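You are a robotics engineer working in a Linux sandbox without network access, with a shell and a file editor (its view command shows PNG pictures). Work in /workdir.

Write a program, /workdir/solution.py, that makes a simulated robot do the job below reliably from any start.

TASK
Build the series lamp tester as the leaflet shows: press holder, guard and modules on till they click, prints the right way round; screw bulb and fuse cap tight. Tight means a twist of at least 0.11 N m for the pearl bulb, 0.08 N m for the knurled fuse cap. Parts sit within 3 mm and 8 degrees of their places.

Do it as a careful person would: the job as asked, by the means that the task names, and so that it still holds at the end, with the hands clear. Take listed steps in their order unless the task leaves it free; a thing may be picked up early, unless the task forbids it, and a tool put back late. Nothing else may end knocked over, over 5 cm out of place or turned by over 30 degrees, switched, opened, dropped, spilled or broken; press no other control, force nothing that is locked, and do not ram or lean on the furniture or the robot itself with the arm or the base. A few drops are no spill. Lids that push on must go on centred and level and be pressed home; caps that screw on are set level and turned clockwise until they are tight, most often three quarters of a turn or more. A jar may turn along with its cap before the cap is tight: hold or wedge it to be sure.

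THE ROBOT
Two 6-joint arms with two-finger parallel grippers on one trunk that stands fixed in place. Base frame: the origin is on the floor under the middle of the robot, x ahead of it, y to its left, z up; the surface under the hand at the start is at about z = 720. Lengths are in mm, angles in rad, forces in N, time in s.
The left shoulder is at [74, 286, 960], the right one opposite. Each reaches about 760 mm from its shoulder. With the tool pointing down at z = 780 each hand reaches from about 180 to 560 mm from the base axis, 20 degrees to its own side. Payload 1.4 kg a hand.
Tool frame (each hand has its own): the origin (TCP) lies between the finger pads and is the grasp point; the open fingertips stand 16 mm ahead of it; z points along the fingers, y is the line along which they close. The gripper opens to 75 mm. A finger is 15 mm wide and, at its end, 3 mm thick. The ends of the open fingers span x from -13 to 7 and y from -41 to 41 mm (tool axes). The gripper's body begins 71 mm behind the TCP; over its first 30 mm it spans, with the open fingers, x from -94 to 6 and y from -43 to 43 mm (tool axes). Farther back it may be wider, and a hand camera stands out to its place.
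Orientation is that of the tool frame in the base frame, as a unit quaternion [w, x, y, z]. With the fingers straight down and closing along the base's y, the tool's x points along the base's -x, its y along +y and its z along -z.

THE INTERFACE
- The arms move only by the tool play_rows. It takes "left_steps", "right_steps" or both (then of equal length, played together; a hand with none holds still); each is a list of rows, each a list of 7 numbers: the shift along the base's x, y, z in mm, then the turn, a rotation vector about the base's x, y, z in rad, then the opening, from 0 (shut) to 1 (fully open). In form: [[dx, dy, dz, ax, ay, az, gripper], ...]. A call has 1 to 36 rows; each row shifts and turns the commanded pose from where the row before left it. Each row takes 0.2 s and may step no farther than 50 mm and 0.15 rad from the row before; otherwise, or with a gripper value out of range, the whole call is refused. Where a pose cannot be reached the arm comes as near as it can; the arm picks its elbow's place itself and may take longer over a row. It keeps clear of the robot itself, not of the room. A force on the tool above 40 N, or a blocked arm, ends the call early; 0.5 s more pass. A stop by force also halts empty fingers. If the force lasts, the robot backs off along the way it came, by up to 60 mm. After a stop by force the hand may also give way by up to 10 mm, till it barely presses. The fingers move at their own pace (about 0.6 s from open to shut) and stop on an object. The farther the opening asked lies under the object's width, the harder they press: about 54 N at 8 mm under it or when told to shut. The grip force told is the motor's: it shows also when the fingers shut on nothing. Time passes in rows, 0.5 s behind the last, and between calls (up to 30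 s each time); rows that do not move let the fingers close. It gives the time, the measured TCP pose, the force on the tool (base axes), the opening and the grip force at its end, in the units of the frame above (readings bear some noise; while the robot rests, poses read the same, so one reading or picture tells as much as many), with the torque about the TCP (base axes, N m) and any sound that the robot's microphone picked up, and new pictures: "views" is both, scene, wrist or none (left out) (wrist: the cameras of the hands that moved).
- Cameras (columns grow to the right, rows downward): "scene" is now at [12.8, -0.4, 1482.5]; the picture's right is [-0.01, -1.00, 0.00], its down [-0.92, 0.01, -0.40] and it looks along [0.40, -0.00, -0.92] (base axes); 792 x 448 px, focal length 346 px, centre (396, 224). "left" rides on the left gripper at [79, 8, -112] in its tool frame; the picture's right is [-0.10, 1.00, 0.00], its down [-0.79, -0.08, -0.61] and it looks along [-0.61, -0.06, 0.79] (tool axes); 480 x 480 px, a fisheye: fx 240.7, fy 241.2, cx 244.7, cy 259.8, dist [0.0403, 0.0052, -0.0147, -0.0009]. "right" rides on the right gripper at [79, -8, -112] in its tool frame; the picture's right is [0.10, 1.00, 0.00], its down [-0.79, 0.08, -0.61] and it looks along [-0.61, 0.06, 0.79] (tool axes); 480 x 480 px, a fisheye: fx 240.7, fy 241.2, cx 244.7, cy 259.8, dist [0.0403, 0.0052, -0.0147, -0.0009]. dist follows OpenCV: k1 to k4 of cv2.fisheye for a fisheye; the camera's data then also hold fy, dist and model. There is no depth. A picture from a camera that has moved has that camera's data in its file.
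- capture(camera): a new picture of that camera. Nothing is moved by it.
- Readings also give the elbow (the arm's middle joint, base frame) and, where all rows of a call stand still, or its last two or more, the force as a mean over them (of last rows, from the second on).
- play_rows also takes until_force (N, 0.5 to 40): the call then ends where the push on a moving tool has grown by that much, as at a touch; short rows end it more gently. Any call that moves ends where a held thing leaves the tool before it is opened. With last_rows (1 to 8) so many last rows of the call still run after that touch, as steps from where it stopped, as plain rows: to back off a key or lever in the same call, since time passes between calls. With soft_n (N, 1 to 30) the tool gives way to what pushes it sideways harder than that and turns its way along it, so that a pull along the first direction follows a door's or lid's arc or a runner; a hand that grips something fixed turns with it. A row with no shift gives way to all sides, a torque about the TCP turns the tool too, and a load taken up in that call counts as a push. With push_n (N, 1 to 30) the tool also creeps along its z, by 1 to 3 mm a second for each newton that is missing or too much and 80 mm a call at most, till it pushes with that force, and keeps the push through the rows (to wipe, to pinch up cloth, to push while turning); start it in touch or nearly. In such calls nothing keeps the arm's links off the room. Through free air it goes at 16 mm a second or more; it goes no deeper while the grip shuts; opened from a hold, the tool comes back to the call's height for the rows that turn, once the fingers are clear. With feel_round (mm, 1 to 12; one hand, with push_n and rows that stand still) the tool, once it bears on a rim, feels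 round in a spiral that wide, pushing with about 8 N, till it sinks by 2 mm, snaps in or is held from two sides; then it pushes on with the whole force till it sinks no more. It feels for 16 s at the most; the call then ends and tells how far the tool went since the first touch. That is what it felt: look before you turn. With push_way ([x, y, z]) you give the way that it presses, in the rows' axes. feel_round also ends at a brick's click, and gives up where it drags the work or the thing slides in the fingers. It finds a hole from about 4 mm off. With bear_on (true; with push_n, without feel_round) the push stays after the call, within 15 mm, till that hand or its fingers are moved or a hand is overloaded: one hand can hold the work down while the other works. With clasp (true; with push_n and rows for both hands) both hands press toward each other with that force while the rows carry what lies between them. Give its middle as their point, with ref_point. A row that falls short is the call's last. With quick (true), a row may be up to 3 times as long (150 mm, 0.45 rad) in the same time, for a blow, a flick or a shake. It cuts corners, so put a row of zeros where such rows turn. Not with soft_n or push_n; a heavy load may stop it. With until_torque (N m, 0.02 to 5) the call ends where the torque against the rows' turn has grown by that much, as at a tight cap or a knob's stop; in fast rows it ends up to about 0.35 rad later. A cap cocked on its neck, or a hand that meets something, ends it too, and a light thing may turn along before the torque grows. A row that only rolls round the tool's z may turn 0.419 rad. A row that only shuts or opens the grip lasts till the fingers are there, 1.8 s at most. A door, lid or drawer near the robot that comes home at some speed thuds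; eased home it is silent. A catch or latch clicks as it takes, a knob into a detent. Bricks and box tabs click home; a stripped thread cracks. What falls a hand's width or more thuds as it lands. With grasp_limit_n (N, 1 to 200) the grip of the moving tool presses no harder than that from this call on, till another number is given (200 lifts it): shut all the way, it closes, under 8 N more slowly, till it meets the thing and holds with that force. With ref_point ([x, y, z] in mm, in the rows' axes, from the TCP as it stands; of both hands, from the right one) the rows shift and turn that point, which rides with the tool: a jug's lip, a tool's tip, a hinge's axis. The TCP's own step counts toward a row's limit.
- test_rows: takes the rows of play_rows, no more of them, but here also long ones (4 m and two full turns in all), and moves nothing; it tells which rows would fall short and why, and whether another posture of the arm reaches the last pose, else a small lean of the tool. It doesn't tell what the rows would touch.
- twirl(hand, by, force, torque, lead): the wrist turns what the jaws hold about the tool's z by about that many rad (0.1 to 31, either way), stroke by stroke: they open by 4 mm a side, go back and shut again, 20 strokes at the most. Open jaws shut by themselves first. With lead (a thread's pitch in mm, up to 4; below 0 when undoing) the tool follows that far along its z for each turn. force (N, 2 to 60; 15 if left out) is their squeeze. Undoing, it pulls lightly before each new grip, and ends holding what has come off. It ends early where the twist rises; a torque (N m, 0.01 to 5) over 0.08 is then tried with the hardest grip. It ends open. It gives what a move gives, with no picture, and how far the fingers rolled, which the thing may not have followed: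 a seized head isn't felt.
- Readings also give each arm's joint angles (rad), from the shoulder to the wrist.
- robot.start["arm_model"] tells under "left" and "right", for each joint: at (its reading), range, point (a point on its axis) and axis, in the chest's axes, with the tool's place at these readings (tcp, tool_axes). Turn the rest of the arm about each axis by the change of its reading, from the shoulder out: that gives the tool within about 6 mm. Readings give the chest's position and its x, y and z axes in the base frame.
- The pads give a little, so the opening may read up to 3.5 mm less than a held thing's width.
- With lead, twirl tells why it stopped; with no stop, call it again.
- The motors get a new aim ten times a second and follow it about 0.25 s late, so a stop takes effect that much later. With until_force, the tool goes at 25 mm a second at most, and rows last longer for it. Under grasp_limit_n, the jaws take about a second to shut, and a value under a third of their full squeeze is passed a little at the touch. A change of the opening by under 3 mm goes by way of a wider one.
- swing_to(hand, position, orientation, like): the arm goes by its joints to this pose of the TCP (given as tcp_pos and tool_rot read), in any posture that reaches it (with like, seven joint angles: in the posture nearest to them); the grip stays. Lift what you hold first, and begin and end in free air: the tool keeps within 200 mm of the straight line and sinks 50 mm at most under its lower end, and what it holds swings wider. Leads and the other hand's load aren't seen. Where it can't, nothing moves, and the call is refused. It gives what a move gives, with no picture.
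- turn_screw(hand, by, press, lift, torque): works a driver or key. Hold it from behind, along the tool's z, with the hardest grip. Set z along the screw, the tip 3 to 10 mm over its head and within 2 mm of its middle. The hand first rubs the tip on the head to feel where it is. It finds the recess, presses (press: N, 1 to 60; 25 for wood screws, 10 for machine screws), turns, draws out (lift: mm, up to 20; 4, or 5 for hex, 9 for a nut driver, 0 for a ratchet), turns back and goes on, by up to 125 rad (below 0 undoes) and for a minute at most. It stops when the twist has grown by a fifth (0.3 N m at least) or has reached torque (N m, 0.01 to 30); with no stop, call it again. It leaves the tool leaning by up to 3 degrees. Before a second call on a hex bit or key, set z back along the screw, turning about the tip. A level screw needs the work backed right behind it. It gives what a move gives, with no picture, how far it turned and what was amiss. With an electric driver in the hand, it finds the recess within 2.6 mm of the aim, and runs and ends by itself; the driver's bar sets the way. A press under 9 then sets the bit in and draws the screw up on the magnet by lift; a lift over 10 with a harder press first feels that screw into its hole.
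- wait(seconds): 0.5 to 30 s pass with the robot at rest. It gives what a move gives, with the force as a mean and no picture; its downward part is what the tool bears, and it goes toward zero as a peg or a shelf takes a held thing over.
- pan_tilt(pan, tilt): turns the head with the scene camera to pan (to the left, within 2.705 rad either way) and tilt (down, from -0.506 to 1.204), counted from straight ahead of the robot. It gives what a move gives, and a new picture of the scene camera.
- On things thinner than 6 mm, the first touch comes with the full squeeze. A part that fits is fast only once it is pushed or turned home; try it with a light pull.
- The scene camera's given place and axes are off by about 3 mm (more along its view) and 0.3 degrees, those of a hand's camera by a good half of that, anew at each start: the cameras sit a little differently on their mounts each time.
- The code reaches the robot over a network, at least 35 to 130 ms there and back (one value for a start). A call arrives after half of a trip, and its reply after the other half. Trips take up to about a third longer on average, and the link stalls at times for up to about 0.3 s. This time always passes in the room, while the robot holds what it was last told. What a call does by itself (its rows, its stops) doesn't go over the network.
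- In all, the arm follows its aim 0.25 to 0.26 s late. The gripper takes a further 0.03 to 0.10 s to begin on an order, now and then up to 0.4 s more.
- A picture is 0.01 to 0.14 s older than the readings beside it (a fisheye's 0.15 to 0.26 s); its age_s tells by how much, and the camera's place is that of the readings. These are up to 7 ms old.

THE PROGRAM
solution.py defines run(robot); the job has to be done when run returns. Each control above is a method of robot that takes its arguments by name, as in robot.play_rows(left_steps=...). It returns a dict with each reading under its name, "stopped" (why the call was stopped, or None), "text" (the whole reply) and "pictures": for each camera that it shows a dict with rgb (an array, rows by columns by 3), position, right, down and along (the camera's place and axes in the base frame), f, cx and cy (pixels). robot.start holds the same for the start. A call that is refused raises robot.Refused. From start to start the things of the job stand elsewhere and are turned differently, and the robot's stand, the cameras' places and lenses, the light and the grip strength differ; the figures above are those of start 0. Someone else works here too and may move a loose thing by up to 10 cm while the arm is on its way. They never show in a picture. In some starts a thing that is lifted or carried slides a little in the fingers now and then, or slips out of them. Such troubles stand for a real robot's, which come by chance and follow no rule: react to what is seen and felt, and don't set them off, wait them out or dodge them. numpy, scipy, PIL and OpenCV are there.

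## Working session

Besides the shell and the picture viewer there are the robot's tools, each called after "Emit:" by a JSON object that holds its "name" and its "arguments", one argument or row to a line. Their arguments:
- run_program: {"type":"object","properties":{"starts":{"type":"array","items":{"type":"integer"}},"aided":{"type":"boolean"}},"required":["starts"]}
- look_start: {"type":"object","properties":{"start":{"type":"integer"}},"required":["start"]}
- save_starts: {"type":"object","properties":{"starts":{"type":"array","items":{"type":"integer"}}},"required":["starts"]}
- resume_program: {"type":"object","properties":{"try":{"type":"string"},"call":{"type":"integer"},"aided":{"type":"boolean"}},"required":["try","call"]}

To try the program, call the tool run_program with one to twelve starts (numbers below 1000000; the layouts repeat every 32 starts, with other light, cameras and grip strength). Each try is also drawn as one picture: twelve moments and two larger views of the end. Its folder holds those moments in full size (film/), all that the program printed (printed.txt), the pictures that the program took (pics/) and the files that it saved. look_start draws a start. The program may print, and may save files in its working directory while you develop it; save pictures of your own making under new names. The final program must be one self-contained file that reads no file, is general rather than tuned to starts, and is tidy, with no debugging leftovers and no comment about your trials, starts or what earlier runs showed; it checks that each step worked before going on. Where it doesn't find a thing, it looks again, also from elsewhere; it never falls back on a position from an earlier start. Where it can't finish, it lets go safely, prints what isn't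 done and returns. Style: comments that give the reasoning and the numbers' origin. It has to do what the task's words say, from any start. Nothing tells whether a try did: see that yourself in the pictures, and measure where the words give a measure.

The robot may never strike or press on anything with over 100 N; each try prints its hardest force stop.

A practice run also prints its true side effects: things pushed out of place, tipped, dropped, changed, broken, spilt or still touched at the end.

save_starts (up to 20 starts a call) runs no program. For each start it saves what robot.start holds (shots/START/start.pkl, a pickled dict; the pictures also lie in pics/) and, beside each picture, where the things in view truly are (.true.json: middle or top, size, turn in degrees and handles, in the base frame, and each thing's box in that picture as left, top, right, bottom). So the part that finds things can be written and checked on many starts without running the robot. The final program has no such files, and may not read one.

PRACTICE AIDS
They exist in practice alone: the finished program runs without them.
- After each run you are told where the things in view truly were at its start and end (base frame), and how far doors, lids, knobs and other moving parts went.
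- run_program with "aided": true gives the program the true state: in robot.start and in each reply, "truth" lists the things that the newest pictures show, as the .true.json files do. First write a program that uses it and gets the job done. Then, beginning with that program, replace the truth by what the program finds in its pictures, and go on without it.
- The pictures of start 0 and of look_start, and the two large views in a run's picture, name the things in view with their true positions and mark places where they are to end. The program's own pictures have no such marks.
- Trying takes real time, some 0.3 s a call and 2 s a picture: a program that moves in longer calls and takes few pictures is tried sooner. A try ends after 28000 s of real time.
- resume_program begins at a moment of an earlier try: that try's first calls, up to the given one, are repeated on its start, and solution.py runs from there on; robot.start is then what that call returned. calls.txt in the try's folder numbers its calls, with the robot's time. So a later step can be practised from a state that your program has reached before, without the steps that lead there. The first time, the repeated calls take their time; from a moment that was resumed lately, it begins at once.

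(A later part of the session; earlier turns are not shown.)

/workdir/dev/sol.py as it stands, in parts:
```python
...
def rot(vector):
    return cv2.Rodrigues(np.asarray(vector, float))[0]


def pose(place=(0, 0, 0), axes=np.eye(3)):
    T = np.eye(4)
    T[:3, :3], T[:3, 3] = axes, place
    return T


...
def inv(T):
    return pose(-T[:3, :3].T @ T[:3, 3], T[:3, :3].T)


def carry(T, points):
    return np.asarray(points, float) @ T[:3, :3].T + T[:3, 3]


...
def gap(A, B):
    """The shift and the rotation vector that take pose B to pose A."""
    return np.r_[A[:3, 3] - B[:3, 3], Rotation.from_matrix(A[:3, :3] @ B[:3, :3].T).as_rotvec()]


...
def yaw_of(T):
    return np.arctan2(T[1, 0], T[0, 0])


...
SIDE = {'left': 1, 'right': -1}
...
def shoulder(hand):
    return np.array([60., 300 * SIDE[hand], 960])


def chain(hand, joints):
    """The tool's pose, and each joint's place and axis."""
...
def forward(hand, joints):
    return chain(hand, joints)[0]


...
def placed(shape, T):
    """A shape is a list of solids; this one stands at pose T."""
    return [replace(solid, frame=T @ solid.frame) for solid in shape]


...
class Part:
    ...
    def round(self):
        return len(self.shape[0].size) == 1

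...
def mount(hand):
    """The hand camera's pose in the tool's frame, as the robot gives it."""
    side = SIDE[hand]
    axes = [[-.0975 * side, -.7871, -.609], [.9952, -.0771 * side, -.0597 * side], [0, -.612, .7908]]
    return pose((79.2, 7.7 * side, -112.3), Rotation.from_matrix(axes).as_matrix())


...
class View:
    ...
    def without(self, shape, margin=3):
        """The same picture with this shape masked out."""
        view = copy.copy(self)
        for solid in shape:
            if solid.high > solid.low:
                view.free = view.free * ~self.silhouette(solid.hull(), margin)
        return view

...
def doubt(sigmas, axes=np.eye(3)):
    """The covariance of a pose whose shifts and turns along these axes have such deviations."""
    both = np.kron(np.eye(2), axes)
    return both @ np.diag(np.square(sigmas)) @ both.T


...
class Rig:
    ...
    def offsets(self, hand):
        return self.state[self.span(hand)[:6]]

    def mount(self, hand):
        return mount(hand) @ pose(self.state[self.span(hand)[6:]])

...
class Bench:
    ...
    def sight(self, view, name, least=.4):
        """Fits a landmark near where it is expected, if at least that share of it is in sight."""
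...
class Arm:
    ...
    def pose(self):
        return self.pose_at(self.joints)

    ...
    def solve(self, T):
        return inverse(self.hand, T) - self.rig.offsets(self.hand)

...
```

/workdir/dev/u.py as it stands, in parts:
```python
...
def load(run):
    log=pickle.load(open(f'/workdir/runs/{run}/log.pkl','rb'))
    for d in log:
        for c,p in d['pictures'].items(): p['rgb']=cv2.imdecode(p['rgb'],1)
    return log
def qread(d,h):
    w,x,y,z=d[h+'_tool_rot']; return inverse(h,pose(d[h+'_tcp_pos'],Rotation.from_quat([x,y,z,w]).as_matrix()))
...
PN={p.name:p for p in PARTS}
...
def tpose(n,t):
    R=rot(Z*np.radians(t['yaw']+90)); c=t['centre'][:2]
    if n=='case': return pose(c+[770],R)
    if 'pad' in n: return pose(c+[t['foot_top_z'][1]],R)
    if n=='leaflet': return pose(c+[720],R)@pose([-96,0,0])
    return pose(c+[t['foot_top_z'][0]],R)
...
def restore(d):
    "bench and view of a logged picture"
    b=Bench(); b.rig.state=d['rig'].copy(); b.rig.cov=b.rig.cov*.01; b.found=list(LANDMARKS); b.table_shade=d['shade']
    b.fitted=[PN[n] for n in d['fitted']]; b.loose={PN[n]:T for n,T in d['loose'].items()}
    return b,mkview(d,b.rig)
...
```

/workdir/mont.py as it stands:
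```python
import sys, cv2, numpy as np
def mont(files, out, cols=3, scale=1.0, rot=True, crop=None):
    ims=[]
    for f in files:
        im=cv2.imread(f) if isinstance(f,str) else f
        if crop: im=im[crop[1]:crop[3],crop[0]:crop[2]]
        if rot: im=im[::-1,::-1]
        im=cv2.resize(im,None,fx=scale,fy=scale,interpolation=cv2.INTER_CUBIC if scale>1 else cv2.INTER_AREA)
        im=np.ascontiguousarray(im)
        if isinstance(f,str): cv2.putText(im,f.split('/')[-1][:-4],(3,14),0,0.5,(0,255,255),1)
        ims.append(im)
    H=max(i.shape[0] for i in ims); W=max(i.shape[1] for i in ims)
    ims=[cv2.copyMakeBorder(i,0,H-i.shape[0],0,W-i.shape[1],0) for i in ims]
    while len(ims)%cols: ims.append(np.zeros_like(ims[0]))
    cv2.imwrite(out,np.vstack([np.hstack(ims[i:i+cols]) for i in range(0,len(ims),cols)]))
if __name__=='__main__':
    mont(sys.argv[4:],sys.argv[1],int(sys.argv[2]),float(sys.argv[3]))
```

View /workdir/v/a.png

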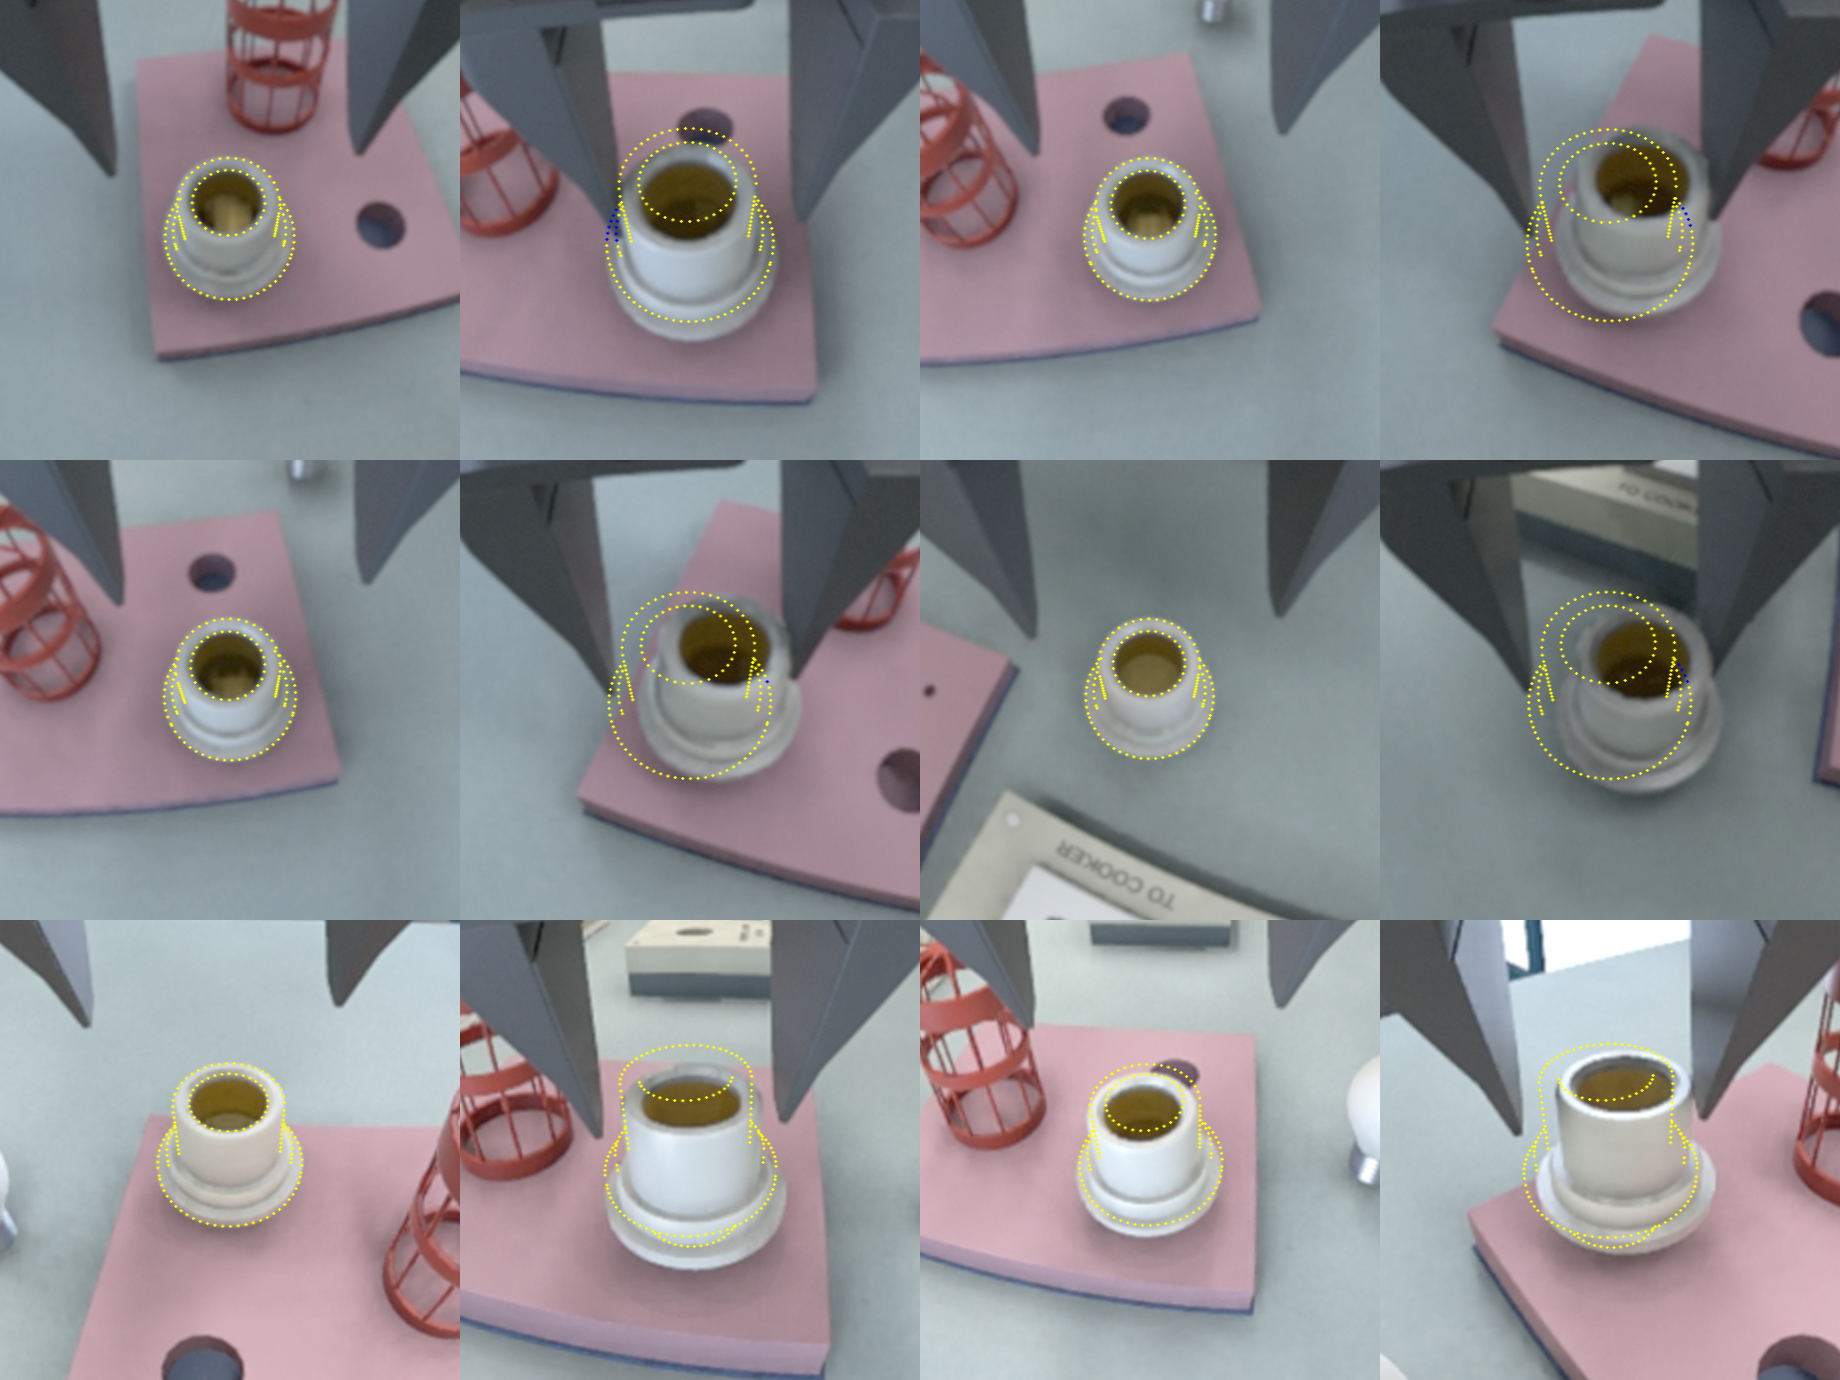

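```bash
cd /workdir/dev && cat > t.py <<'EOF'
from u import *
for run in ('018_start34','018_start43','018_start45'):
    log=pickle.load(open(f'/workdir/runs/{run}/log.pkl','rb')); last=None; print(run)
    for k,d in enumerate(log):
        if 'rig' not in d: continue
        x=d['rig'][:9]
        if last is None or abs(x-last)[:6].max()>.004 or abs(x-last)[6:].max()>.5:
            e=log[k-1]; print(k,e['tag'],np.degrees(x[:6]).round(1),x[6:].round(1),'case',d['rig'][18:22].round(1),'q',np.degrees(qread(e,'left')).round()); last=x
    print(' right',np.degrees(d['rig'][9:15]).round(1),d['rig'][15:18].round(1))
EOF
export OPENBLAS_NUM_THREADS=1; timeout 400 python3 t.py
```

```text
018_start34
1  [0. 0. 0. 0. 0. 0.] [0. 0. 0.] case [0. 0. 0. 0.] q [-30.  13.   5. -18.   1.  29.]
20 survey [-1.6 -0.7  0.7 -3.6  2.6  0. ] [-2.4 -0.3 -3.8] case [469.6  42.5 770.1  -0. ] q [ 20.   7.  12. -19.   0. -19.]
228 approach [-1.7 -1.   1.2 -4.   2.5 -0.1] [-3.6  0.  -4.2] case [469.3  41.5 770.1  -0. ] q [ 21.  30.   6. -32.  -3.  -4.]
249 survey [-1.5 -1.   1.8 -4.4  2.4 -0.2] [-4.   1.1 -5.1] case [467.5  41.7 770.1  -0. ] q [ 21.   8.  10. -14.  -2. -19.]
272 survey [-1.7 -0.6  1.1 -4.3  2.5  0.1] [-4.   0.4 -6.1] case [468.6  40.1 770.2  -0. ] q [ 21.   8.  10. -14.  -2. -19.]
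324 survey [-1.6 -0.6  1.5 -4.5  2.4 -0.2] [-4.2  1.4 -6.5] case [467.5  40.2 770.1  -0. ] q [ 21.   8.  11. -14.  -2. -19.]
357 survey [-1.6 -0.4  1.3 -4.6  2.6 -0.1] [-4.1  1.5 -7.3] case [469.5  40.2 770.2  -0. ] q [ 20.   7.  10. -14.  -3. -19.]
380 survey [-1.6 -0.6  1.8 -4.9  2.4 -0.2] [-4.2  2.4 -8. ] case [467.5  41.3 770.1  -0. ] q [ 21.   8.  10. -14.  -2. -19.]
382 approach [-1.9 -0.3  1.5 -5.   2.4 -0.2] [-3.   3.3 -7.5] case [469.1  41.6 770.2  -0. ] q [-54.  51. -25. -22.  -3. -47.]
390 insert [-2.2 -0.2  1.7 -5.1  2.3 -0. ] [-1.8  4.1 -8.2] case [469.5  43.2 770.2  -0. ] q [-28.  47. -22. -21.  -3. -91.]
423 approach [-2.3 -0.1  1.2 -4.9  2.5 -0.1] [-1.6  3.8 -7.7] case [469.6  44.2 770.2  -0. ] q [-13.  16.  27. -41. -14. -90.]
440 check [-2.3 -0.   1.1 -4.8  2.8 -0.2] [-1.4  3.7 -7.7] case [470.7  43.1 770.2  -0. ] q [-23.  47. -38. -12. -11. -51.]
442 check [-2.2 -0.   1.1 -4.7  2.8 -0.3] [-0.7  3.7 -7.3] case [471.9  41.8 770.2  -0. ] q [-21.  46. -35. -14.   7.  51.]
 right [-0.7  0.1  0.4  0.1 -2.1 -1. ] [ 0.8  1.9 -2.8]
018_start43
1  [0. 0. 0. 0. 0. 0.] [0. 0. 0.] case [0. 0. 0. 0.] q [-27.   9.  -2.  -7.  -0.  27.]
20 survey [ 1.1 -0.3  0.2  1.1  0.2  0. ] [ 0.1 -1.1 -2.2] case [560.    9.5 770.    0. ] q [ 20.   6.  12. -18.   0. -20.]
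44 insert [ 1.4 -0.3  0.2  1.1  0.2  0. ] [-0.3 -1.1 -2.2] case [561.8  12.  769.9   0. ] q [ 20.   7.  12. -18.   0. -20.]
174 survey [ 1.3 -0.3  0.6  0.7  0.2  0.1] [-0.6 -0.4 -3.5] case [560.9  10.2 769.9   0. ] q [ 18.   7.  12. -20.  -0. -19.]
283 survey [ 1.2 -0.3  0.7  0.6  0.3  0.1] [-0.2 -0.6 -4.5] case [560.4  10.5 770.2   0. ] q [ 18.   7.  11. -19.  -0. -19.]
285 approach [ 1.1 -0.4  0.6  0.9  0.1  0. ] [-0.6  0.1 -2.1] case [561.2  10.  770.1   0. ] q [ 14.  48. -26. -23. -24. -91.]
300 insert [ 1.  -0.1  0.5  0.6  0.4 -0.1] [-0.4  0.1 -2.4] case [561.9  10.5 770.2   0. ] q [-24.  65. -49. -38.  -4.  -6.]
304 insert [ 0.9  0.1  0.6  0.1  0.3 -0.1] [-0.3  0.2 -2.9] case [562.4  10.5 770.3   0. ] q [-24.  65. -50. -39.  -3.  -6.]
309 insert [ 0.9  0.3  0.6 -0.2  0.2 -0.1] [-0.3  0.4 -3.2] case [563.   10.3 770.3   0. ] q [-24.  67. -53. -37.  -2.  -6.]
319 insert [ 0.9  0.5  0.6 -0.6  0.1 -0.1] [-0.2  0.5 -3.4] case [564.    9.6 770.3   0. ] q [-24.  67. -55. -36.  -2.  -6.]
329 check [ 0.9  0.3  0.4 -0.3  0.2 -0.2] [-0.3  0.1 -3. ] case [565.2   8.6 770.4   0. ] q [-24.  63. -59. -30.  -2.  -6.]
347 survey [ 0.9 -0.1  0.8  0.1  0.3  0.1] [-0.1  0.4 -3.6] case [562.1   7.8 770.    0. ] q [ 18.   6.  11. -18.  -0. -19.]
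367 survey [ 1.  -0.3  1.1  0.1  0.3  0.1] [-0.1  0.9 -3.8] case [560.5   7.5 770.    0. ] q [ 19.   7.  11. -19.  -0. -20.]
387 survey [ 1.  -0.3  1.2  0.1  0.3  0.1] [-0.3  1.  -4.5] case [560.5   8.7 770.2   0. ] q [ 19.   7.  11. -19.  -1. -20.]
425 survey [ 1.  -0.4  1.5 -0.1  0.4  0.3] [-0.   1.6 -5.2] case [559.9   8.5 770.2   0. ] q [ 19.   7.  12. -20.   0. -20.]
444 survey [ 0.9 -0.2  1.2 -0.   0.3  0.3] [ 0.1  1.7 -5.3] case [560.6   8.4 770.1   0. ] q [ 18.   7.  10. -19.   0. -20.]
 right [ 0.9 -0.2  0.8 -1.7 -0.5 -1.4] [ 1.5  2.6 -4.2]
018_start45
1  [0. 0. 0. 0. 0. 0.] [0. 0. 0.] case [0. 0. 0. 0.] q [ 15.   7.  13. -19.   1. -15.]
21 survey [ 0.7  0.3 -0.2  1.8 -0.9 -0.7] [0.8 0.9 0.1] case [508.8 -99.1 770.3  -0. ] q [ 20.   6.  12. -18.  -0. -20.]
253 insert [ 0.8  0.6 -0.4  1.7 -0.8 -0.8] [ 1.   0.7 -0.6] case [511.  -98.9 770.4   0. ] q [-37.  64. -53. -36.   3.   6.]
263 insert [ 0.4  0.9 -0.5  1.4 -0.5 -0.9] [ 0.6  0.7 -0.6] case [511.4 -97.2 770.5  -0. ] q [-36.  68. -58. -34.   2.   6.]
289 survey [ 0.7  0.1  0.3  1.4 -0.6 -0.5] [-0.  -0.4 -2. ] case [508.7 -95.7 769.9   0. ] q [ 19.   6.  12. -20.  -0. -19.]
291 insert [ 0.8  0.3  0.4  1.3 -0.6 -0.6] [-0.1 -0.5 -2.8] case [508.7 -96.2 770.    0. ] q [-36.  66. -56. -33.   2.   6.]
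328 survey [ 0.8  0.1  0.7  1.2 -0.8 -0.4] [ 0.6 -0.1 -3.6] case [507.4 -95.7 770.2   0. ] q [ 18.   6.  11. -20.   1. -19.]
479 approach [ 0.8  0.   0.4  1.4 -0.8 -0.4] [ 0.8 -0.1 -2.4] case [509.2 -94.5 770.2   0. ] q [  0.  49. -33. -28. -33. -72.]
491 insert [ 0.9  0.1  0.6  1.4 -0.7 -0.7] [ 0.8 -0.1 -2.6] case [509.3 -95.  770.2   0. ] q [-35.  44. -37. -45.  -5.  -7.]
 right [ 0.3  0.5  0.2  1.1 -0.4 -4.3] [ 0.5  1.5 -1.2]
```

```bash
cd /workdir/dev && cat > k1.py <<'EOF'
"dataset: true camera poses from the case"
from u import *
from multiprocessing import Pool
cv2.setNumThreads(1)
def one(run):
    log=pickle.load(open(f'/workdir/runs/{run}/log.pkl','rb')); out=[]; tr={}; prev={}; dirs={h:np.zeros(6) for h in SIDE}
    for k,d in enumerate(log):
        tr.update({t['name']:t for t in d.get('truth') or []}); h=d['hand']
        if not h: continue
        q=qread(d,h)
        if h in prev: dq=q-prev[h]; dirs[h]=np.where(abs(dq)>.006,np.sign(dq),dirs[h]); still=abs(dq).max()<.004
        else: still=False
        prev[h]=q
        if h not in d['pictures'] or not still or 'tester case' not in tr: continue
        e=next(e for e in log[k+1:]+[log[-1]] if e['rig'][18]>300)
        d['pictures'][h]['rgb']=cv2.imdecode(d['pictures'][h]['rgb'],1)
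        b,v=restore(dict(d,rig=e['rig'],shade=e['shade'])); b.rig.cov*=5; c=tr['tester case']
        if h in d['held']: v=v.without(placed(PN[d['held'][h][0]].shape,forward(h,q+b.rig.offsets(h))@d['held'][h][1]),6)
        f=b.sight(v,'case',.3); d['pictures']=None
        if f.score<.85 or f.count<120: continue
        C=tpose('case',c)
        out.append(dict(run=run,k=k,hand=h,q=q,dirs=dirs[h].copy(),tag=d['tag'],held=d['held'].get(h,[None])[0],seen=inv(v.camera)@f.pose,cov=f.cov,C=C,count=f.count,score=f.score,ft=d[h+'_wrist_force']))
    return out
if __name__=='__main__':
    runs=[p.split('/')[-1] for pat in sys.argv[1:] for p in sorted(glob.glob('/workdir/runs/'+pat))]
    S=sum(Pool(2).map(one,runs,1),[]); pickle.dump(S,open('cams.pkl','wb')); print(len(S))
    for r in runs: print(r,[sum(s['run']==r and s['hand']==h for s in S) for h in SIDE],{tuple(s['C'][:2,3])+(round(np.degrees(yaw_of(s['C']))),) for s in S if s['run']==r})
EOF
export OPENBLAS_NUM_THREADS=1; timeout 570 python3 k1.py '018_*' '016_*' | sed 's/np.float64//g'
```

```text
725
018_start32 [13, 39] {((515.0), (0.0), 0)}
018_start34 [42, 46] {((465.0), (50.0), 0)}
018_start41 [10, 47] {((615.0), (-200.0), 0)}
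018_start43 [24, 65] {((565.0), (0.0), 0)}
018_start45 [14, 66] {((515.0), (-100.0), 0)}
018_start46 [27, 51] {((465.0), (0.0), 0)}
018_start51 [47, 21] {((465.0), (50.0), 0)}
018_start59 [15, 66] {((515.0), (-100.0), 0)}
016_start1 [2, 21] {((465.0), (-100.0), 0)}
016_start2 [7, 23] {((465.0), (50.0), 0)}
016_start3 [22, 5] {((465.0), (0.0), 0)}
016_start4 [4, 48] {((465.0), (0.0), 0)}
```

```bash
cd /workdir/dev && cat > k2.py <<'EOF'
from u import *
S=pickle.load(open('cams.pkl','rb'))
# thin out: drop pictures at nearly the same joints
keep=[]
for s in S:
    if not any(t['run']==s['run'] and t['hand']==s['hand'] and abs(t['q']-s['q']).max()<.03 for t in keep[-6:]): keep.append(s)
S=keep; G=sorted({(s['run'],s['hand']) for s in S}); G=[g for g in G if sum((s['run'],s['hand'])==g for s in S)>6]; S=[s for s in S if (s['run'],s['hand']) in G]
def torques(s,which):
    T,p,a=chain(s['hand'],s['q']); x={'elbow':p[2],'wrist':p[3],'hand':carry(T,[-44,0,-100]),'tip':carry(T,[0,0,0]),'p4':p[4]}[which]
    n={'elbow':2,'wrist':3,'p4':4}.get(which,6)
    return np.array([a[i]@np.cross(x-p[i],-Z)/1000*(i<n) for i in range(6)])
def run(feats,label,show=False,jn=.002):
    "feats: list of (name, fn(s)->6-vector of joint changes)"
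    n=12*len(G)+len(feats); x=np.zeros(n); F=[np.array([f(s) for _,f in feats]).reshape(-1,6).T for s in S]
    prior=np.r_[np.tile([.05]*6+[1.6,1.6,2.2]+[.003]*3,len(G)),[.3]*len(feats)]
    for it in range(4):
        H=np.diag(prior**-2.); g=-x/prior**2; R=[]; W=[]
        for s,f in zip(S,F):
            i=12*G.index((s['run'],s['hand'])); idx=np.r_[i:i+12,12*len(G):n]
            def miss(y): return gap(forward(s['hand'],s['q']+y[:6]+f@x[12*len(G):])@mount(s['hand'])@pose(y[6:9],rot(y[9:]))@s['seen'],s['C'])
            y=x[i:i+12]; r=miss(y); J=np.array([(miss(y+1e-5*e)-r)/1e-5 for e in np.eye(12)]).T
            cov=s['cov']+J[:,:6]@J[:,:6].T*jn**2+doubt([.3,.3,.3,.0007,.0007,.0007]); w=np.linalg.inv(cov); m=r@w@r; w=w/(1+m/20)
            J=np.c_[J,J[:,:6]@f]; H[np.ix_(idx,idx)]+=J.T@w@J; g[idx]-=J.T@w@r; R.append(r); W.append(m)
        x=x+np.linalg.solve(H,g)
    R=np.array(R); M=x[:12*len(G)].reshape(-1,12)
    print(label,'chi',np.median(W).round(1),np.mean(W).round(1),'rms',R[:,:3].std(0),np.degrees(R[:,3:].std(0)),'mount mean',M[:,6:9].mean(0),'sd',M[:,6:9].std(0))
    sd=np.sqrt(np.diag(np.linalg.inv(H)))[12*len(G):]
    if feats: print('    ',' '.join(f'{nm} {1000*v:.1f}±{1000*e:.1f}' for (nm,_),v,e in zip(feats,x[12*len(G):],sd)))
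    if show:
        for g_,m in zip(G,M): print(g_,np.degrees(m[:6]).round(1),m[6:9].round(1),np.degrees(m[9:]).round(2))
    return x,R
E=np.eye(6)
grav=[(f'{w}{i}',lambda s,w=w,i=i:torques(s,w)*E[i]) for i,ws in ((1,('elbow','wrist','hand')),(2,('wrist','hand')),(3,('hand','tip')),(4,('hand',)),(5,('tip',))) for w in ws]
back=[(f'dir{i}',lambda s,i=i:s['dirs']*E[i]) for i in range(6)]
sgn=[(f'sgn{i}',lambda s,i=i:np.tanh(torques(s,'hand')/.01)*E[i]) for i in (3,4)]
if __name__=='__main__':
    print(len(S),len(G)); run([],'none'); run(grav,'grav'); run(grav+back+sgn,'all',True)
EOF
export OPENBLAS_NUM_THREADS=1; timeout 570 python3 k2.py
```

```text
557 21
none chi 6.3 12.3 rms [1.56 2.12 1.75] [0.23 0.23 0.15] mount mean [ 0.35  1.06 -1.88] sd [1.97 2.05 3.59]
grav chi 5.8 11.8 rms [1.4  2.15 1.75] [0.24 0.21 0.15] mount mean [ 0.46  0.1  -0.51] sd [1.75 1.78 3.74]
     elbow1 -60.3±19.3 wrist1 227.4±24.1 hand1 -152.8±14.2 wrist2 -372.0±35.6 hand2 276.1±26.3 hand3 -219.3±29.1 tip3 61.4±14.6 hand4 27.8±22.6 tip5 -340.4±130.1
all chi 5.5 11.3 rms [1.32 2.08 1.74] [0.24 0.21 0.14] mount mean [ 0.49  0.19 -0.68] sd [1.67 1.87 3.54]
     elbow1 -43.6±19.4 wrist1 202.1±24.0 hand1 -139.1±14.1 wrist2 -340.5±35.3 hand2 255.2±26.1 hand3 -279.4±30.3 tip3 64.3±14.7 hand4 -2.0±52.3 tip5 -355.0±129.1 dir0 -1.4±0.2 dir1 -0.6±0.1 dir2 0.5±0.2 dir3 0.0±0.2 dir4 -0.4±0.1 dir5 -0.7±0.2 sgn3 4.2±0.6 sgn4 0.3±1.0
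('016_start1', 'right') [ 0.4 -2.   2.8 -1.9 -1.1 -1.1] [ 1.7 -0.1  2.2] [-0.11  0.07  0.01]
('016_start2', 'left') [-1.2 -3.   4.5 -5.1  2.9  0.4] [-1.5 -4.1 -7.7] [-0.09 -0.07 -0.01]
('016_start2', 'right') [ 0.4 -0.3 -0.3  1.2 -2.1 -0.8] [-0.1  1.6 -0.1] [ 0.11 -0.05 -0.04]
('016_start3', 'left') [-0.3 -1.6  1.7 -0.5  0.2 -0.3] [ 1.3  0.3 -4.2] [-0.03  0.08  0.02]
('016_start4', 'right') [ 0.1  1.5 -2.9  3.7 -2.  -0.4] [-1.6  0.9 -3.2] [-0.11  0.32  0.3 ]
('018_start32', 'left') [ 0.1 -0.4  0.2  1.1  0.2  0.1] [-0.  -1.4 -1.8] [0.08 0.16 0.12]
('018_start32', 'right') [ 0.3 -0.1 -0.9  2.1 -1.6 -0.7] [ 0.2 -0.7 -0.7] [ 0.17 -0.03 -0.02]
('018_start34', 'left') [-1.8 -4.1  6.5 -5.7  2.7  1. ] [ 2.2  0.6 -4.1] [-0.31  0.07 -0.02]
('018_start34', 'right') [ 0.5 -0.4  0.   0.9 -2.1 -0.7] [ 0.6  0.3 -0.3] [ 0.17 -0.04 -0.05]
('018_start41', 'left') [-0.8 -2.8  4.  -3.9  1.2 -1.4] [-0.1 -0.6 -4.8] [-0.02 -0.08 -0.05]
('018_start41', 'right') [ 0.5 -0.  -0.5  2.2 -2.5 -0.6] [2.7 3.  4.6] [-0.33 -0.03 -0.11]
('018_start43', 'left') [ 0.2 -0.1 -0.2  1.7  0.2 -0.1] [0.  1.6 1.9] [-0.46  0.11  0.09]
('018_start43', 'right') [-0.  -1.2  1.3 -0.6 -0.4 -1.1] [ 2.1 -0.9 -1.4] [-0.66 -0.01 -0.07]
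('018_start45', 'left') [ 0.6  0.2 -0.3  2.  -1.  -0.9] [1.7 2.2 1.9] [-0.03  0.14  0.06]
('018_start45', 'right') [-0.6  0.3 -0.8  2.1 -0.3 -4. ] [0.8 0.6 0.7] [0.08 0.09 0.06]
('018_start46', 'left') [ 0.6 -0.9  1.3  1.5  0.2  0.3] [-0.9  1.7  4.1] [-0.78 -0.09 -0.04]
('018_start46', 'right') [-0.3 -0.1 -0.4  1.9 -0.5 -1. ] [ 2.5  1.  -1.3] [-0.09  0.08 -0.01]
('018_start51', 'left') [-0.8 -2.2  3.1 -2.5  0.4 -4.9] [ 1.  -0.1  2.4] [-0.07  0.09  0.06]
('018_start51', 'right') [-1.7  4.2 -6.2  7.4 -0.1  5.2] [-0.5  3.3  1.7] [0.07 0.19 0.14]
('018_start59', 'left') [-0.1 -3.   4.1 -4.2 -0.4 -2.5] [-4.3 -4.1 -8.2] [-0.23 -0.11  0.06]
('018_start59', 'right') [-0.6 -0.4 -0.2  1.7  0.3 -2.9] [ 2.6 -0.9  3.7] [-0.26  0.15  0.05]
```

```bash
cd /workdir/dev && cat > k3.py <<'EOF'
from k2 import *
from multiprocessing import Pool
def cam(s,P):
    q=s['q']+P['off']; z=np.zeros(6); h=s['hand']
    q=q+P.get('gain',z)*(s['q']-[0,.5,0,-.5,0,0])+P.get('back',z)*s['dirs']+P.get('comp',z)*s['tau']+P.get('sgn',z)*np.tanh(s['tau']/.01)
    if 'sin' in P: q=q+P['sin'][:6]*np.sin(2*s['q'])+P['sin'][6:]*np.cos(2*s['q'])
    place,axes=shoulder(h)+P.get('shift',z)[:3],rot(P.get('tilt',z)[:3])
    L=LINKS+P.get('links',np.zeros(18)).reshape(6,3); A=P.get('axes',np.zeros(18)).reshape(6,3)
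    for axis,link,angle,a in zip(JOINT_AXES,L,q,A):
        axes=axes@rot(axis*angle)
        if 'axes' in P: axes=axes@rot(a)
        place=place+axes@link
    t=P.get('tool',z)
    return pose(place,axes@DOWN)@pose(t[:3],rot(t[3:]))@mount(h)@pose(P['mount'][:3],rot(P['mount'][3:]))
PRI=dict(off=[.05]*6,mount=[1.6,1.6,2.2]+[.003]*3,gain=[.02]*6,back=[.004]*6,comp=[.1]*6,sgn=[.008]*6,shift=[4]*3,tilt=[.01]*3,links=[2]*18,axes=[.008]*18,tool=[1e-3]*3+[.04]*3,sin=[.01]*12)
for s in S: s['tau']=torques(s,'hand')
def solve(g,names,jn=.0015,PRI=PRI):
    D=[s for s in S if (s['run'],s['hand'])==g]; sig=np.concatenate([PRI[n] for n in names]); cuts=np.cumsum([len(PRI[n]) for n in names])[:-1]
    un=lambda x:dict(zip(names,np.split(x,cuts))); x=np.zeros(len(sig))
    for it in range(3):
        H=np.diag(sig**-2.); b=-x/sig**2; R=[]; ev=0
        for s in D:
            miss=lambda y:gap(cam(s,un(y))@s['seen'],s['C']); r=miss(x)
            if it<2: s['J']=np.array([(miss(x+1e-5*e)-r)/1e-5 for e in np.eye(len(x))]).T
            J=s['J']; cov=s['cov']+J[:,:6]@J[:,:6].T*jn**2+doubt([.2,.2,.2,.0005,.0005,.0005]); w=np.linalg.inv(cov); m=r@w@r; w=w/(1+m/20)
            H+=J.T@w@J; b-=J.T@w@r; R.append(r); ev+=20*np.log(1+m/20)
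        x=x+np.linalg.solve(H,b)
    return un(x),np.array(R),ev+np.sum((x/sig)**2)+np.linalg.slogdet(H*np.outer(sig,sig))[1]
def trial(names):
    out=[solve(g,['off','mount']+names) for g in G if sum((s['run'],s['hand'])==g for s in S)>20]
    R=np.vstack([o[1] for o in out]); M=np.array([o[0]['mount'][:3] for o in out])
    print(names,'evidence',round(sum(o[2] for o in out)),'rms',R[:,:3].std(0),np.degrees(R[:,3:].std(0)),'mount',M.mean(0),M.std(0),flush=True)
    for n in names: V=np.array([o[0][n] for o in out]); k=1000 if max(PRI[n])<1 else 1; print('     ',n,'mean',(k*V.mean(0)).round(1),'sd',(k*V.std(0)).round(1))
if __name__=='__main__': Pool(2).map(trial,[a.split('+') if a else [] for a in sys.argv[1:]],1)
EOF
export OPENBLAS_NUM_THREADS=1; timeout 570 python3 k3.py '' gain back comp sgn shift tilt links axes tool sin
```

```text
[] evidence 5642 rms [1.55 2.14 1.66] [0.23 0.23 0.16] mount [ 0.87  1.94 -1.01] [1.62 1.21 2.89]
['gain'] evidence 5239 rms [1.64 1.26 1.33] [0.23 0.26 0.23] mount [ 0.72  1.81 -0.61] [1.57 1.46 1.92]
['back'] evidence 5531 rms [1.36 1.9  1.6 ] [0.23 0.23 0.15] mount [ 0.83  1.89 -1.1 ] [1.78 1.24 2.53]
      gain mean [-6.5  3.1 -0.8 -0.9  0.2 -1.4] sd [ 9.   4.6  8.2  7.4 10.1  4.8]
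['comp'] evidence 5541 rms [1.38 2.03 1.46] [0.24 0.27 0.16] mount [ 0.67  1.75 -0.52] [1.81 1.53 2.55]
      back mean [-2.9 -0.5 -0.  -0.1 -0.6 -1.5] sd [2.6 0.5 1.8 1.  0.8 2.9]
['sgn'] evidence 5549 rms [1.41 2.09 1.71] [0.24 0.24 0.16] mount [ 0.74  1.74 -0.72] [1.56 1.27 2.53]
      comp mean [ 0.   6.1 12.8 23.9 13.9  0. ] sd [ 0.  26.8 58.8 92.2 90.6  0. ]
['shift'] evidence 4161 rms [1.09 1.15 1.43] [0.22 0.2  0.15] mount [ 0.34  2.29 -2.45] [1.47 1.1  1.76]
      sgn mean [ 0.   0.2 -0.1  2.1  0.5  0. ] sd [0.  0.6 0.9 2.9 3.1 0. ]
['tilt'] evidence 4816 rms [1.49 1.8  1.13] [0.17 0.22 0.15] mount [ 1.05  1.8  -0.97] [1.24 1.14 2.44]
      shift mean [ 2.  -0.9 -3.5] sd [6.1 2.5 1.7]
['links'] evidence 4993 rms [1.36 1.88 1.31] [0.22 0.2  0.16] mount [0.44 0.83 0.23] [0.43 0.92 1.68]
      tilt mean [  3.2 -16.4  -0.1] sd [4.5 5.9 0.4]
['axes'] evidence 5267 rms [1.39 1.89 1.35] [0.2  0.23 0.15] mount [ 0.87  2.03 -1.17] [1.31 1.55 2.65]
      links mean [-0.9 -0.6 -2.2  0.1 -0.6  0.1  0.5 -0.6  0.2 -0.4 -0.6  1.8 -0.4 -0.7  0.6  1.1  0.6  0.6] sd [2.9 0.6 2.  0.1 0.6 1.1 1.1 0.6 0.4 1.3 0.6 1.7 1.3 1.1 0.9 1.8 0.8 0.9]
['tool'] evidence 5639 rms [1.53 2.07 1.6 ] [0.23 0.24 0.16] mount [ 0.68  2.53 -0.67] [1.1  1.85 3.3 ]
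      axes mean [ 0.1  1.5 -0.1 -1.2  0.2  2.1 -2.8 -0.1 -1.3 -4.9  0.2 -0.6 -0.  -0.6 -0.6  0.6 -6.2 -0.6] sd [ 6.   2.7  0.4  7.2  0.5  8.2  4.3  0.8  4.   5.7  0.8  8.   0.7 12.7  0.8  4.   9.3  0.8]
['sin'] evidence 5177 rms [1.4  1.21 1.26] [0.23 0.26 0.21] mount [ 0.62  1.74 -0.6 ] [1.53 1.43 1.8 ]
      tool mean [-0.   0.  -0.  -0.7 -5.7 -2.1] sd [ 0.   0.   0.   3.1  9.2 22.2]
```

```bash
cd /workdir/dev && sed -i 's/shift=\[4\]\*3,tilt=\[.01\]\*3/shift=[8,8,8],tilt=[.015,.015,1e-4]/' k3.py; export OPENBLAS_NUM_THREADS=1; timeout 570 python3 k3.py shift shift+tilt shift+tilt+gain shift+tilt+back shift+tilt+comp shift+tilt+sgn shift+tilt+links shift+tilt+axes shift+tilt+tool shift+comp > /tmp/o; cat /tmp/o
```

```text
['shift'] evidence 4167 rms [1.08 1.14 1.44] [0.22 0.2  0.15] mount [ 0.35  2.37 -2.57] [1.45 1.1  1.73]
['shift', 'tilt'] evidence 3131 rms [0.86 0.85 0.6 ] [0.13 0.18 0.14] mount [ 0.43  2.57 -2.45] [1.15 1.16 1.66]
      shift mean [ 2.1 -1.  -4. ] sd [6.3 2.5 1.8]
['shift', 'tilt', 'gain'] evidence 3192 rms [0.69 0.83 0.54] [0.12 0.16 0.14] mount [ 0.42  2.26 -1.64] [1.09 1.1  1.27]
      shift mean [ 1.9 -0.7 -4.8] sd [6.4 2.5 2. ]
      tilt mean [  1.8 -16.8   0. ] sd [2.5 5.9 0. ]
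['shift', 'tilt', 'back'] evidence 3122 rms [0.73 0.66 0.56] [0.13 0.18 0.12] mount [ 0.43  2.49 -2.17] [1.11 0.91 1.44]
      shift mean [ 1.4 -0.6 -4.4] sd [6.2 2.6 1.5]
      tilt mean [  1.2 -16.6   0. ] sd [2.8 6.1 0. ]
      back mean [-2.2 -0.3 -0.5 -0.3 -1.  -0.8] sd [1.1 0.4 0.5 0.4 0.5 0.9]
['shift', 'tilt', 'sgn'] evidence 3050 rms [0.74 0.87 0.57] [0.12 0.18 0.14] mount [ 0.47  1.98 -1.81] [1.   1.16 1.61]
      shift mean [ 1.7 -0.3 -4.8] sd [6.4 2.7 1.7]
      tilt mean [  1.9 -17.3   0. ] sd [2.1 5.2 0. ]
      gain mean [-1.9  0.5 -3.2 -4.1 -6.8 -1. ] sd [ 4.3  2.2  2.3  5.2 12.   3.3]
['shift', 'tilt', 'comp'] evidence 3112 rms [0.77 0.86 0.51] [0.12 0.17 0.14] mount [ 0.4   2.14 -1.91] [1.14 1.32 1.49]
      shift mean [ 2.  -0.8 -4. ] sd [6.5 2.6 2.1]
      tilt mean [  2.  -17.5   0. ] sd [2.4 5.3 0. ]
      sgn mean [0.  0.4 0.  2.9 2.2 0. ] sd [0.  0.2 0.3 2.1 3.4 0. ]
['shift', 'tilt', 'links'] evidence 3025 rms [0.77 0.79 0.53] [0.13 0.18 0.14] mount [ 0.24  0.74 -0.33] [0.44 0.5  0.83]
      shift mean [ 2.1 -0.8 -4.5] sd [6.4 2.5 2.4]
      tilt mean [  2.  -17.1   0. ] sd [2.2 5.7 0. ]
      comp mean [ 0.   5.1 12.5 32.1 78.1  0. ] sd [ 0.   8.6 30.8 60.5 78.2  0. ]
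['shift', 'tilt', 'axes'] evidence 3187 rms [0.78 0.81 0.57] [0.13 0.18 0.13] mount [ 0.48  2.62 -2.62] [1.14 1.29 1.71]
      shift mean [ 2.7 -0.4 -4.1] sd [6.4 3.2 1.8]
      tilt mean [  1.2 -15.6   0. ] sd [2.2 6.1 0. ]
      links mean [-1.1 -0.1 -0.3  0.1 -0.1 -0.5 -0.3 -0.1 -0.  -0.4 -0.1  1.8 -0.4 -0.6  0.9  0.7  0.4  0.9] sd [1.3 0.3 0.1 0.1 0.3 0.6 0.9 0.3 0.3 0.6 0.3 1.3 0.6 0.7 0.6 0.8 0.7 0.6]
['shift', 'tilt', 'tool'] evidence 3233 rms [0.86 0.85 0.6 ] [0.13 0.18 0.14] mount [ 0.41  2.78 -2.28] [0.93 1.28 1.63]
      shift mean [ 1.9 -0.5 -4.6] sd [6.5 2.7 1.9]
      tilt mean [  1.9 -15.7   0. ] sd [3.3 5.1 0. ]
      axes mean [ 1.9  0.4  0.  -1.3  0.3 -0.  -1.6  0.   0.2 -1.1  0.3 -1.1 -0.1 -3.  -0.6 -0.4 -2.5 -0.6] sd [4.6 0.2 0.1 3.2 0.2 3.1 3.9 0.3 2.9 3.5 0.7 6.1 0.5 5.1 0.8 3.2 3.  0.8]
['shift', 'comp'] evidence 4138 rms [0.98 1.1  1.32] [0.23 0.18 0.15] mount [ 0.27  2.34 -2.42] [1.54 1.4  1.42]
      shift mean [ 1.9 -0.8 -4.5] sd [6.4 2.5 1.9]
      tilt mean [  2.  -16.4   0. ] sd [2.5 5.2 0. ]
      tool mean [-0.   0.  -0.   0.6 -2.6  3.3] sd [ 0.   0.   0.   2.5  3.5 15. ]
      shift mean [ 2.5 -0.9 -4.6] sd [6.1 2.5 2.7]
      comp mean [  0.   18.8 -22.2  32.8  30.3   0. ] sd [ 0.  17.7 41.4 57.6 81.7  0. ]
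```

```bash
cd /workdir/dev && cat > t.py <<'EOF'
from k3 import *
for run in ('018_start34','018_start43'):
    log=pickle.load(open(f'/workdir/runs/{run}/log.pkl','rb'))
    print([k for k in log[5] if k not in('kw','pictures','truth')])
    for k in (0,30,60,230,300): d=log[k]; print(d.get('chest position'),d.get('chest axes'),np.array(d['left_joint angles']).round(3).tolist(),qread(d,'left').round(3).tolist())
for g in G:
    P,R,_=solve(g,['off','mount','shift','tilt','back'])
    print(g,len(R),np.degrees(P['off']).round(1),P['mount'][:3].round(1),P['shift'].round(1),(1000*P['tilt'][:2]).round(),(1000*P['back']).round(1))
EOF
export OPENBLAS_NUM_THREADS=1; timeout 570 python3 t.py
```

```text
['stopped', 'time_s', 'left_tcp_pos', 'left_tool_rot', 'left_wrist_force', 'left_mean force', 'left_ft_torque', 'left_grip_width', 'left_grip_force', 'left_joint angles', 'left_elbow', 'right_tcp_pos', 'right_tool_rot', 'right_wrist_force', 'right_mean force', 'right_ft_torque', 'right_grip_width', 'right_grip_force', 'right_joint angles', 'right_elbow', "left joints allow a turn about the tool's z of", 'chest position', 'chest axes', 'tag', 'hand', 'fn', 'notes', 'wall', 'cpu', 'rig', 'held', 'fitted', 'loose', 'shade']
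[-0.1, -0.1, 959.8] [[1.0, 0.0, 0.0], [0.0, 1.0, 0.0], [0.0, 0.0, 1.0]] [0.515, 0.229, 0.0, 1.665, 1.265, 1.58, 0.51] [-0.515, 0.229, 0.095, -0.307, 0.009, 0.509]
[-0.1, -0.1, 959.8] [[1.0, 0.0, 0.0], [0.0, 1.0, 0.0], [0.0, 0.0, 1.0]] [-0.344, 0.117, 0.0, 1.784, 1.243, 1.576, -0.339] [0.344, 0.119, 0.212, -0.327, 0.006, -0.338]
[-0.1, -0.1, 959.8] [[1.0, 0.0, 0.0], [0.0, 1.0, 0.0], [0.0, 0.0, 1.0]] [-0.346, 0.12, 0.0, 1.784, 1.244, 1.574, -0.339] [0.345, 0.12, 0.212, -0.327, 0.004, -0.339]
[-0.1, -0.1, 959.8] [[1.0, 0.0, 0.0], [0.0, 1.0, 0.0], [0.0, 0.0, 1.0]] [-0.248, 0.511, 0.0, 1.953, 0.744, 1.517, -1.314] [0.249, 0.512, 0.381, -0.825, -0.054, -1.315]
[-0.1, -0.1, 959.8] [[1.0, 0.0, 0.0], [0.0, 1.0, 0.0], [0.0, 0.0, 1.0]] [-0.435, 0.604, 0.0, 1.789, 0.815, 1.539, 0.648] [0.435, 0.603, 0.219, -0.757, -0.031, 0.647]
['stopped', 'time_s', 'left_tcp_pos', 'left_tool_rot', 'left_wrist_force', 'left_mean force', 'left_ft_torque', 'left_grip_width', 'left_grip_force', 'left_joint angles', 'left_elbow', 'right_tcp_pos', 'right_tool_rot', 'right_wrist_force', 'right_mean force', 'right_ft_torque', 'right_grip_width', 'right_grip_force', 'right_joint angles', 'right_elbow', "left joints allow a turn about the tool's z of", 'chest position', 'chest axes', 'tag', 'hand', 'fn', 'notes', 'wall', 'cpu', 'rig', 'held', 'fitted', 'loose', 'shade']
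[-0.0, -0.1, 960.0] [[1.0, 0.0, 0.0], [0.0, 1.0, 0.0], [0.0, 0.0, 1.0]] [0.468, 0.152, 0.0, 1.527, 1.454, 1.564, 0.466] [-0.468, 0.151, -0.041, -0.118, -0.007, 0.466]
[-0.1, -0.0, 960.0] [[1.0, 0.0, 0.0001], [0.0, 1.0, -0.0001], [-0.0001, 0.0001, 1.0]] [-0.347, 0.113, 0.0, 1.778, 1.251, 1.578, -0.346] [0.349, 0.114, 0.206, -0.317, 0.005, -0.347]
[-0.0, -0.1, 960.0] [[1.0, 0.0, 0.0], [0.0, 1.0, 0.0], [0.0, 0.0, 1.0]] [-0.349, 0.115, 0.0, 1.777, 1.253, 1.576, -0.347] [0.349, 0.116, 0.205, -0.317, 0.006, -0.347]
[-0.0, -0.1, 960.0] [[1.0, 0.0, 0.0], [0.0, 1.0, 0.0], [0.0, 0.0, 1.0]] [-0.314, 0.122, 0.0, 1.777, 1.225, 1.567, -0.335] [0.313, 0.122, 0.208, -0.348, -0.004, -0.333]
[-0.0, -0.1, 960.0] [[1.0, 0.0, 0.0], [0.0, 1.0, 0.0], [0.0, 0.0, 1.0]] [0.415, 1.133, 0.0, 0.702, 0.866, 1.517, -0.101] [-0.415, 1.138, -0.876, -0.7, -0.056, -0.101]
('016_start1', 'right') 16 [ 0.   0.9 -0.1 -1.5 -0.7 -0.7] [2.  3.  3.1] [-8.   1.  -2.8] [ -0. -20.] [-1.6  0.  -0.2 -0.2 -0.6 -1. ]
('016_start2', 'left') 7 [-0.6  0.6 -1.  -2.7  2.4 -0.1] [-0.3 -0.5 -1.8] [-15.5  -2.3  -5. ] [  5. -16.] [-2.7 -0.9 -1.6  0.2 -1.6 -0.7]
('016_start2', 'right') 18 [ 0.6  0.6 -0.5  0.9 -1.9 -1. ] [-0.7  2.1 -0.6] [ 3.2 -0.4 -1.5] [ 1. -8.] [-0.5 -0.7 -0.2 -0.3 -0.4 -0.2]
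('016_start3', 'left') 19 [ 0.1  1.1  0.4 -1.1 -0.6 -0.6] [ 2.   2.6 -6.4] [-3.4 -0.2  1.1] [  4. -22.] [-1.7 -0.1 -0.7 -1.1 -0.5  0.8]
('016_start4', 'right') 26 [ 0.5  1.5 -0.2  2.2 -1.5 -0.9] [-0.2  0.6 -4.1] [ 8.8 -0.8 -1.2] [  2. -19.] [-1.2 -0.8 -0.7 -0.3 -0.7 -0. ]
('018_start32', 'left') 12 [-0.1  0.2 -0.7  1.5 -0.2  0.3] [ 0.   0.2 -2.8] [ 2.3  1.1 -5.3] [ 5. -6.] [-2.1  0.2 -0.4 -0.5 -0.5  0.8]
('018_start32', 'right') 25 [ 0.3  0.9 -0.7  1.4 -1.7 -0.6] [-0.   0.9 -2.6] [ 1.6  1.4 -2.6] [  6. -10.] [-1.7 -0.3 -0.3  0.3 -0.9 -0.4]
('018_start34', 'left') 39 [-0.6  0.4 -0.5 -2.9  2.2 -0. ] [ 1.   3.6 -4.1] [-15.   -2.6  -7.3] [  6. -15.] [-1.9  0.1 -0.5 -0.9 -0.9 -1.3]
('018_start34', 'right') 34 [ 0.4  0.7  0.2  0.6 -1.7 -0.7] [ 0.7  2.6 -2.5] [ 2.3  1.8 -5.2] [  3. -19.] [-1.5 -0.5 -1.  -0.5 -1.4 -0.3]
('018_start41', 'left') 10 [-0.5  0.6 -0.7 -2.7  0.9 -1.6] [-0.7  1.2 -0.9] [-11.6   3.1   2.7] [ 4. -3.] [ 0.1 -0.1 -0.9 -0.7 -1.3 -0.2]
('018_start41', 'right') 43 [ 0.5  0.8 -0.7  1.5 -2.3 -0.7] [ 0.6  3.5 -2.2] [ 5.4  2.5 -4.3] [-3. -8.] [-2.7  0.2 -0.  -0.2 -0.4 -1.3]
('018_start43', 'left') 24 [ 0.   0.7  0.1  0.9 -0.1  0.1] [-0.5  2.2 -2.5] [ 5.3 -0.6 -4.8] [  2. -16.] [-4.8 -0.9 -1.2 -0.6 -1.8 -0.7]
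('018_start43', 'right') 53 [-0.2  0.5  0.2 -0.9 -0.1 -1.1] [ 1.5  3.3 -2.7] [-2.9  0.5 -4.5] [ -4. -14.] [-2.2  0.1 -0.3  0.  -1.7 -1.6]
('018_start45', 'left') 14 [ 0.4  1.2 -0.5  1.8 -1.3 -0.4] [0.5 1.1 0. ] [ 5.8  2.6 -3.9] [  2. -20.] [-0.  -0.5 -1.5 -0.3 -1.1 -0.2]
('018_start45', 'right') 45 [-0.1  1.  -0.1  1.4 -0.  -4.5] [ 0.4  2.3 -1.2] [ 4.9 -2.6 -3.9] [ -1. -15.] [-1.6 -0.7 -0.6 -0.2 -0.7 -0.3]
('018_start46', 'left') 24 [ 0.1  1.1  1.2  0.5 -0.3  1. ] [-1.8  2.9 -1.6] [ 5.6  3.5 -4.3] [  1. -32.] [-3.8  0.4  0.7  0.4 -1.1 -3.3]
('018_start46', 'right') 37 [ 0.   1.  -0.7  1.7  0.  -1.4] [ 1.8  3.2 -3.4] [ 3.3 -1.4 -5.6] [ -1. -18.] [-1.4 -0.3 -0.7 -0.6 -1.1 -0.7]
('018_start51', 'left') 27 [ 0.2  0.   1.1 -2.3 -0.  -5.8] [-0.6  2.8  0. ] [-5.9 -5.5 -3.2] [  3. -11.] [-1.1 -0.5 -0.8 -0.2 -0.3 -0.1]
('018_start51', 'right') 15 [-0.3  1.5 -0.1  5.1  0.6  3.8] [0.8 1.9 0.7] [21.2  0.3 -5.6] [  1. -19.] [-1.8 -1.1 -1.4 -1.3 -1.4  0.2]
('018_start59', 'left') 15 [-0.  -0.2 -2.2 -1.2 -0.4 -2.6] [-2.2  1.7 -1.7] [-15.1   2.7  -9.7] [1. 2.] [ 0.   0.3 -0.5 -0.7 -0.6 -0.3]
('018_start59', 'right') 54 [-0.   1.  -0.2  1.2  0.6 -3.4] [2.3 2.1 0.9] [ 3.5 -3.8 -6.1] [  1. -22.] [-2.5 -0.5 -0.2 -0.3 -0.6  0.1]
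```

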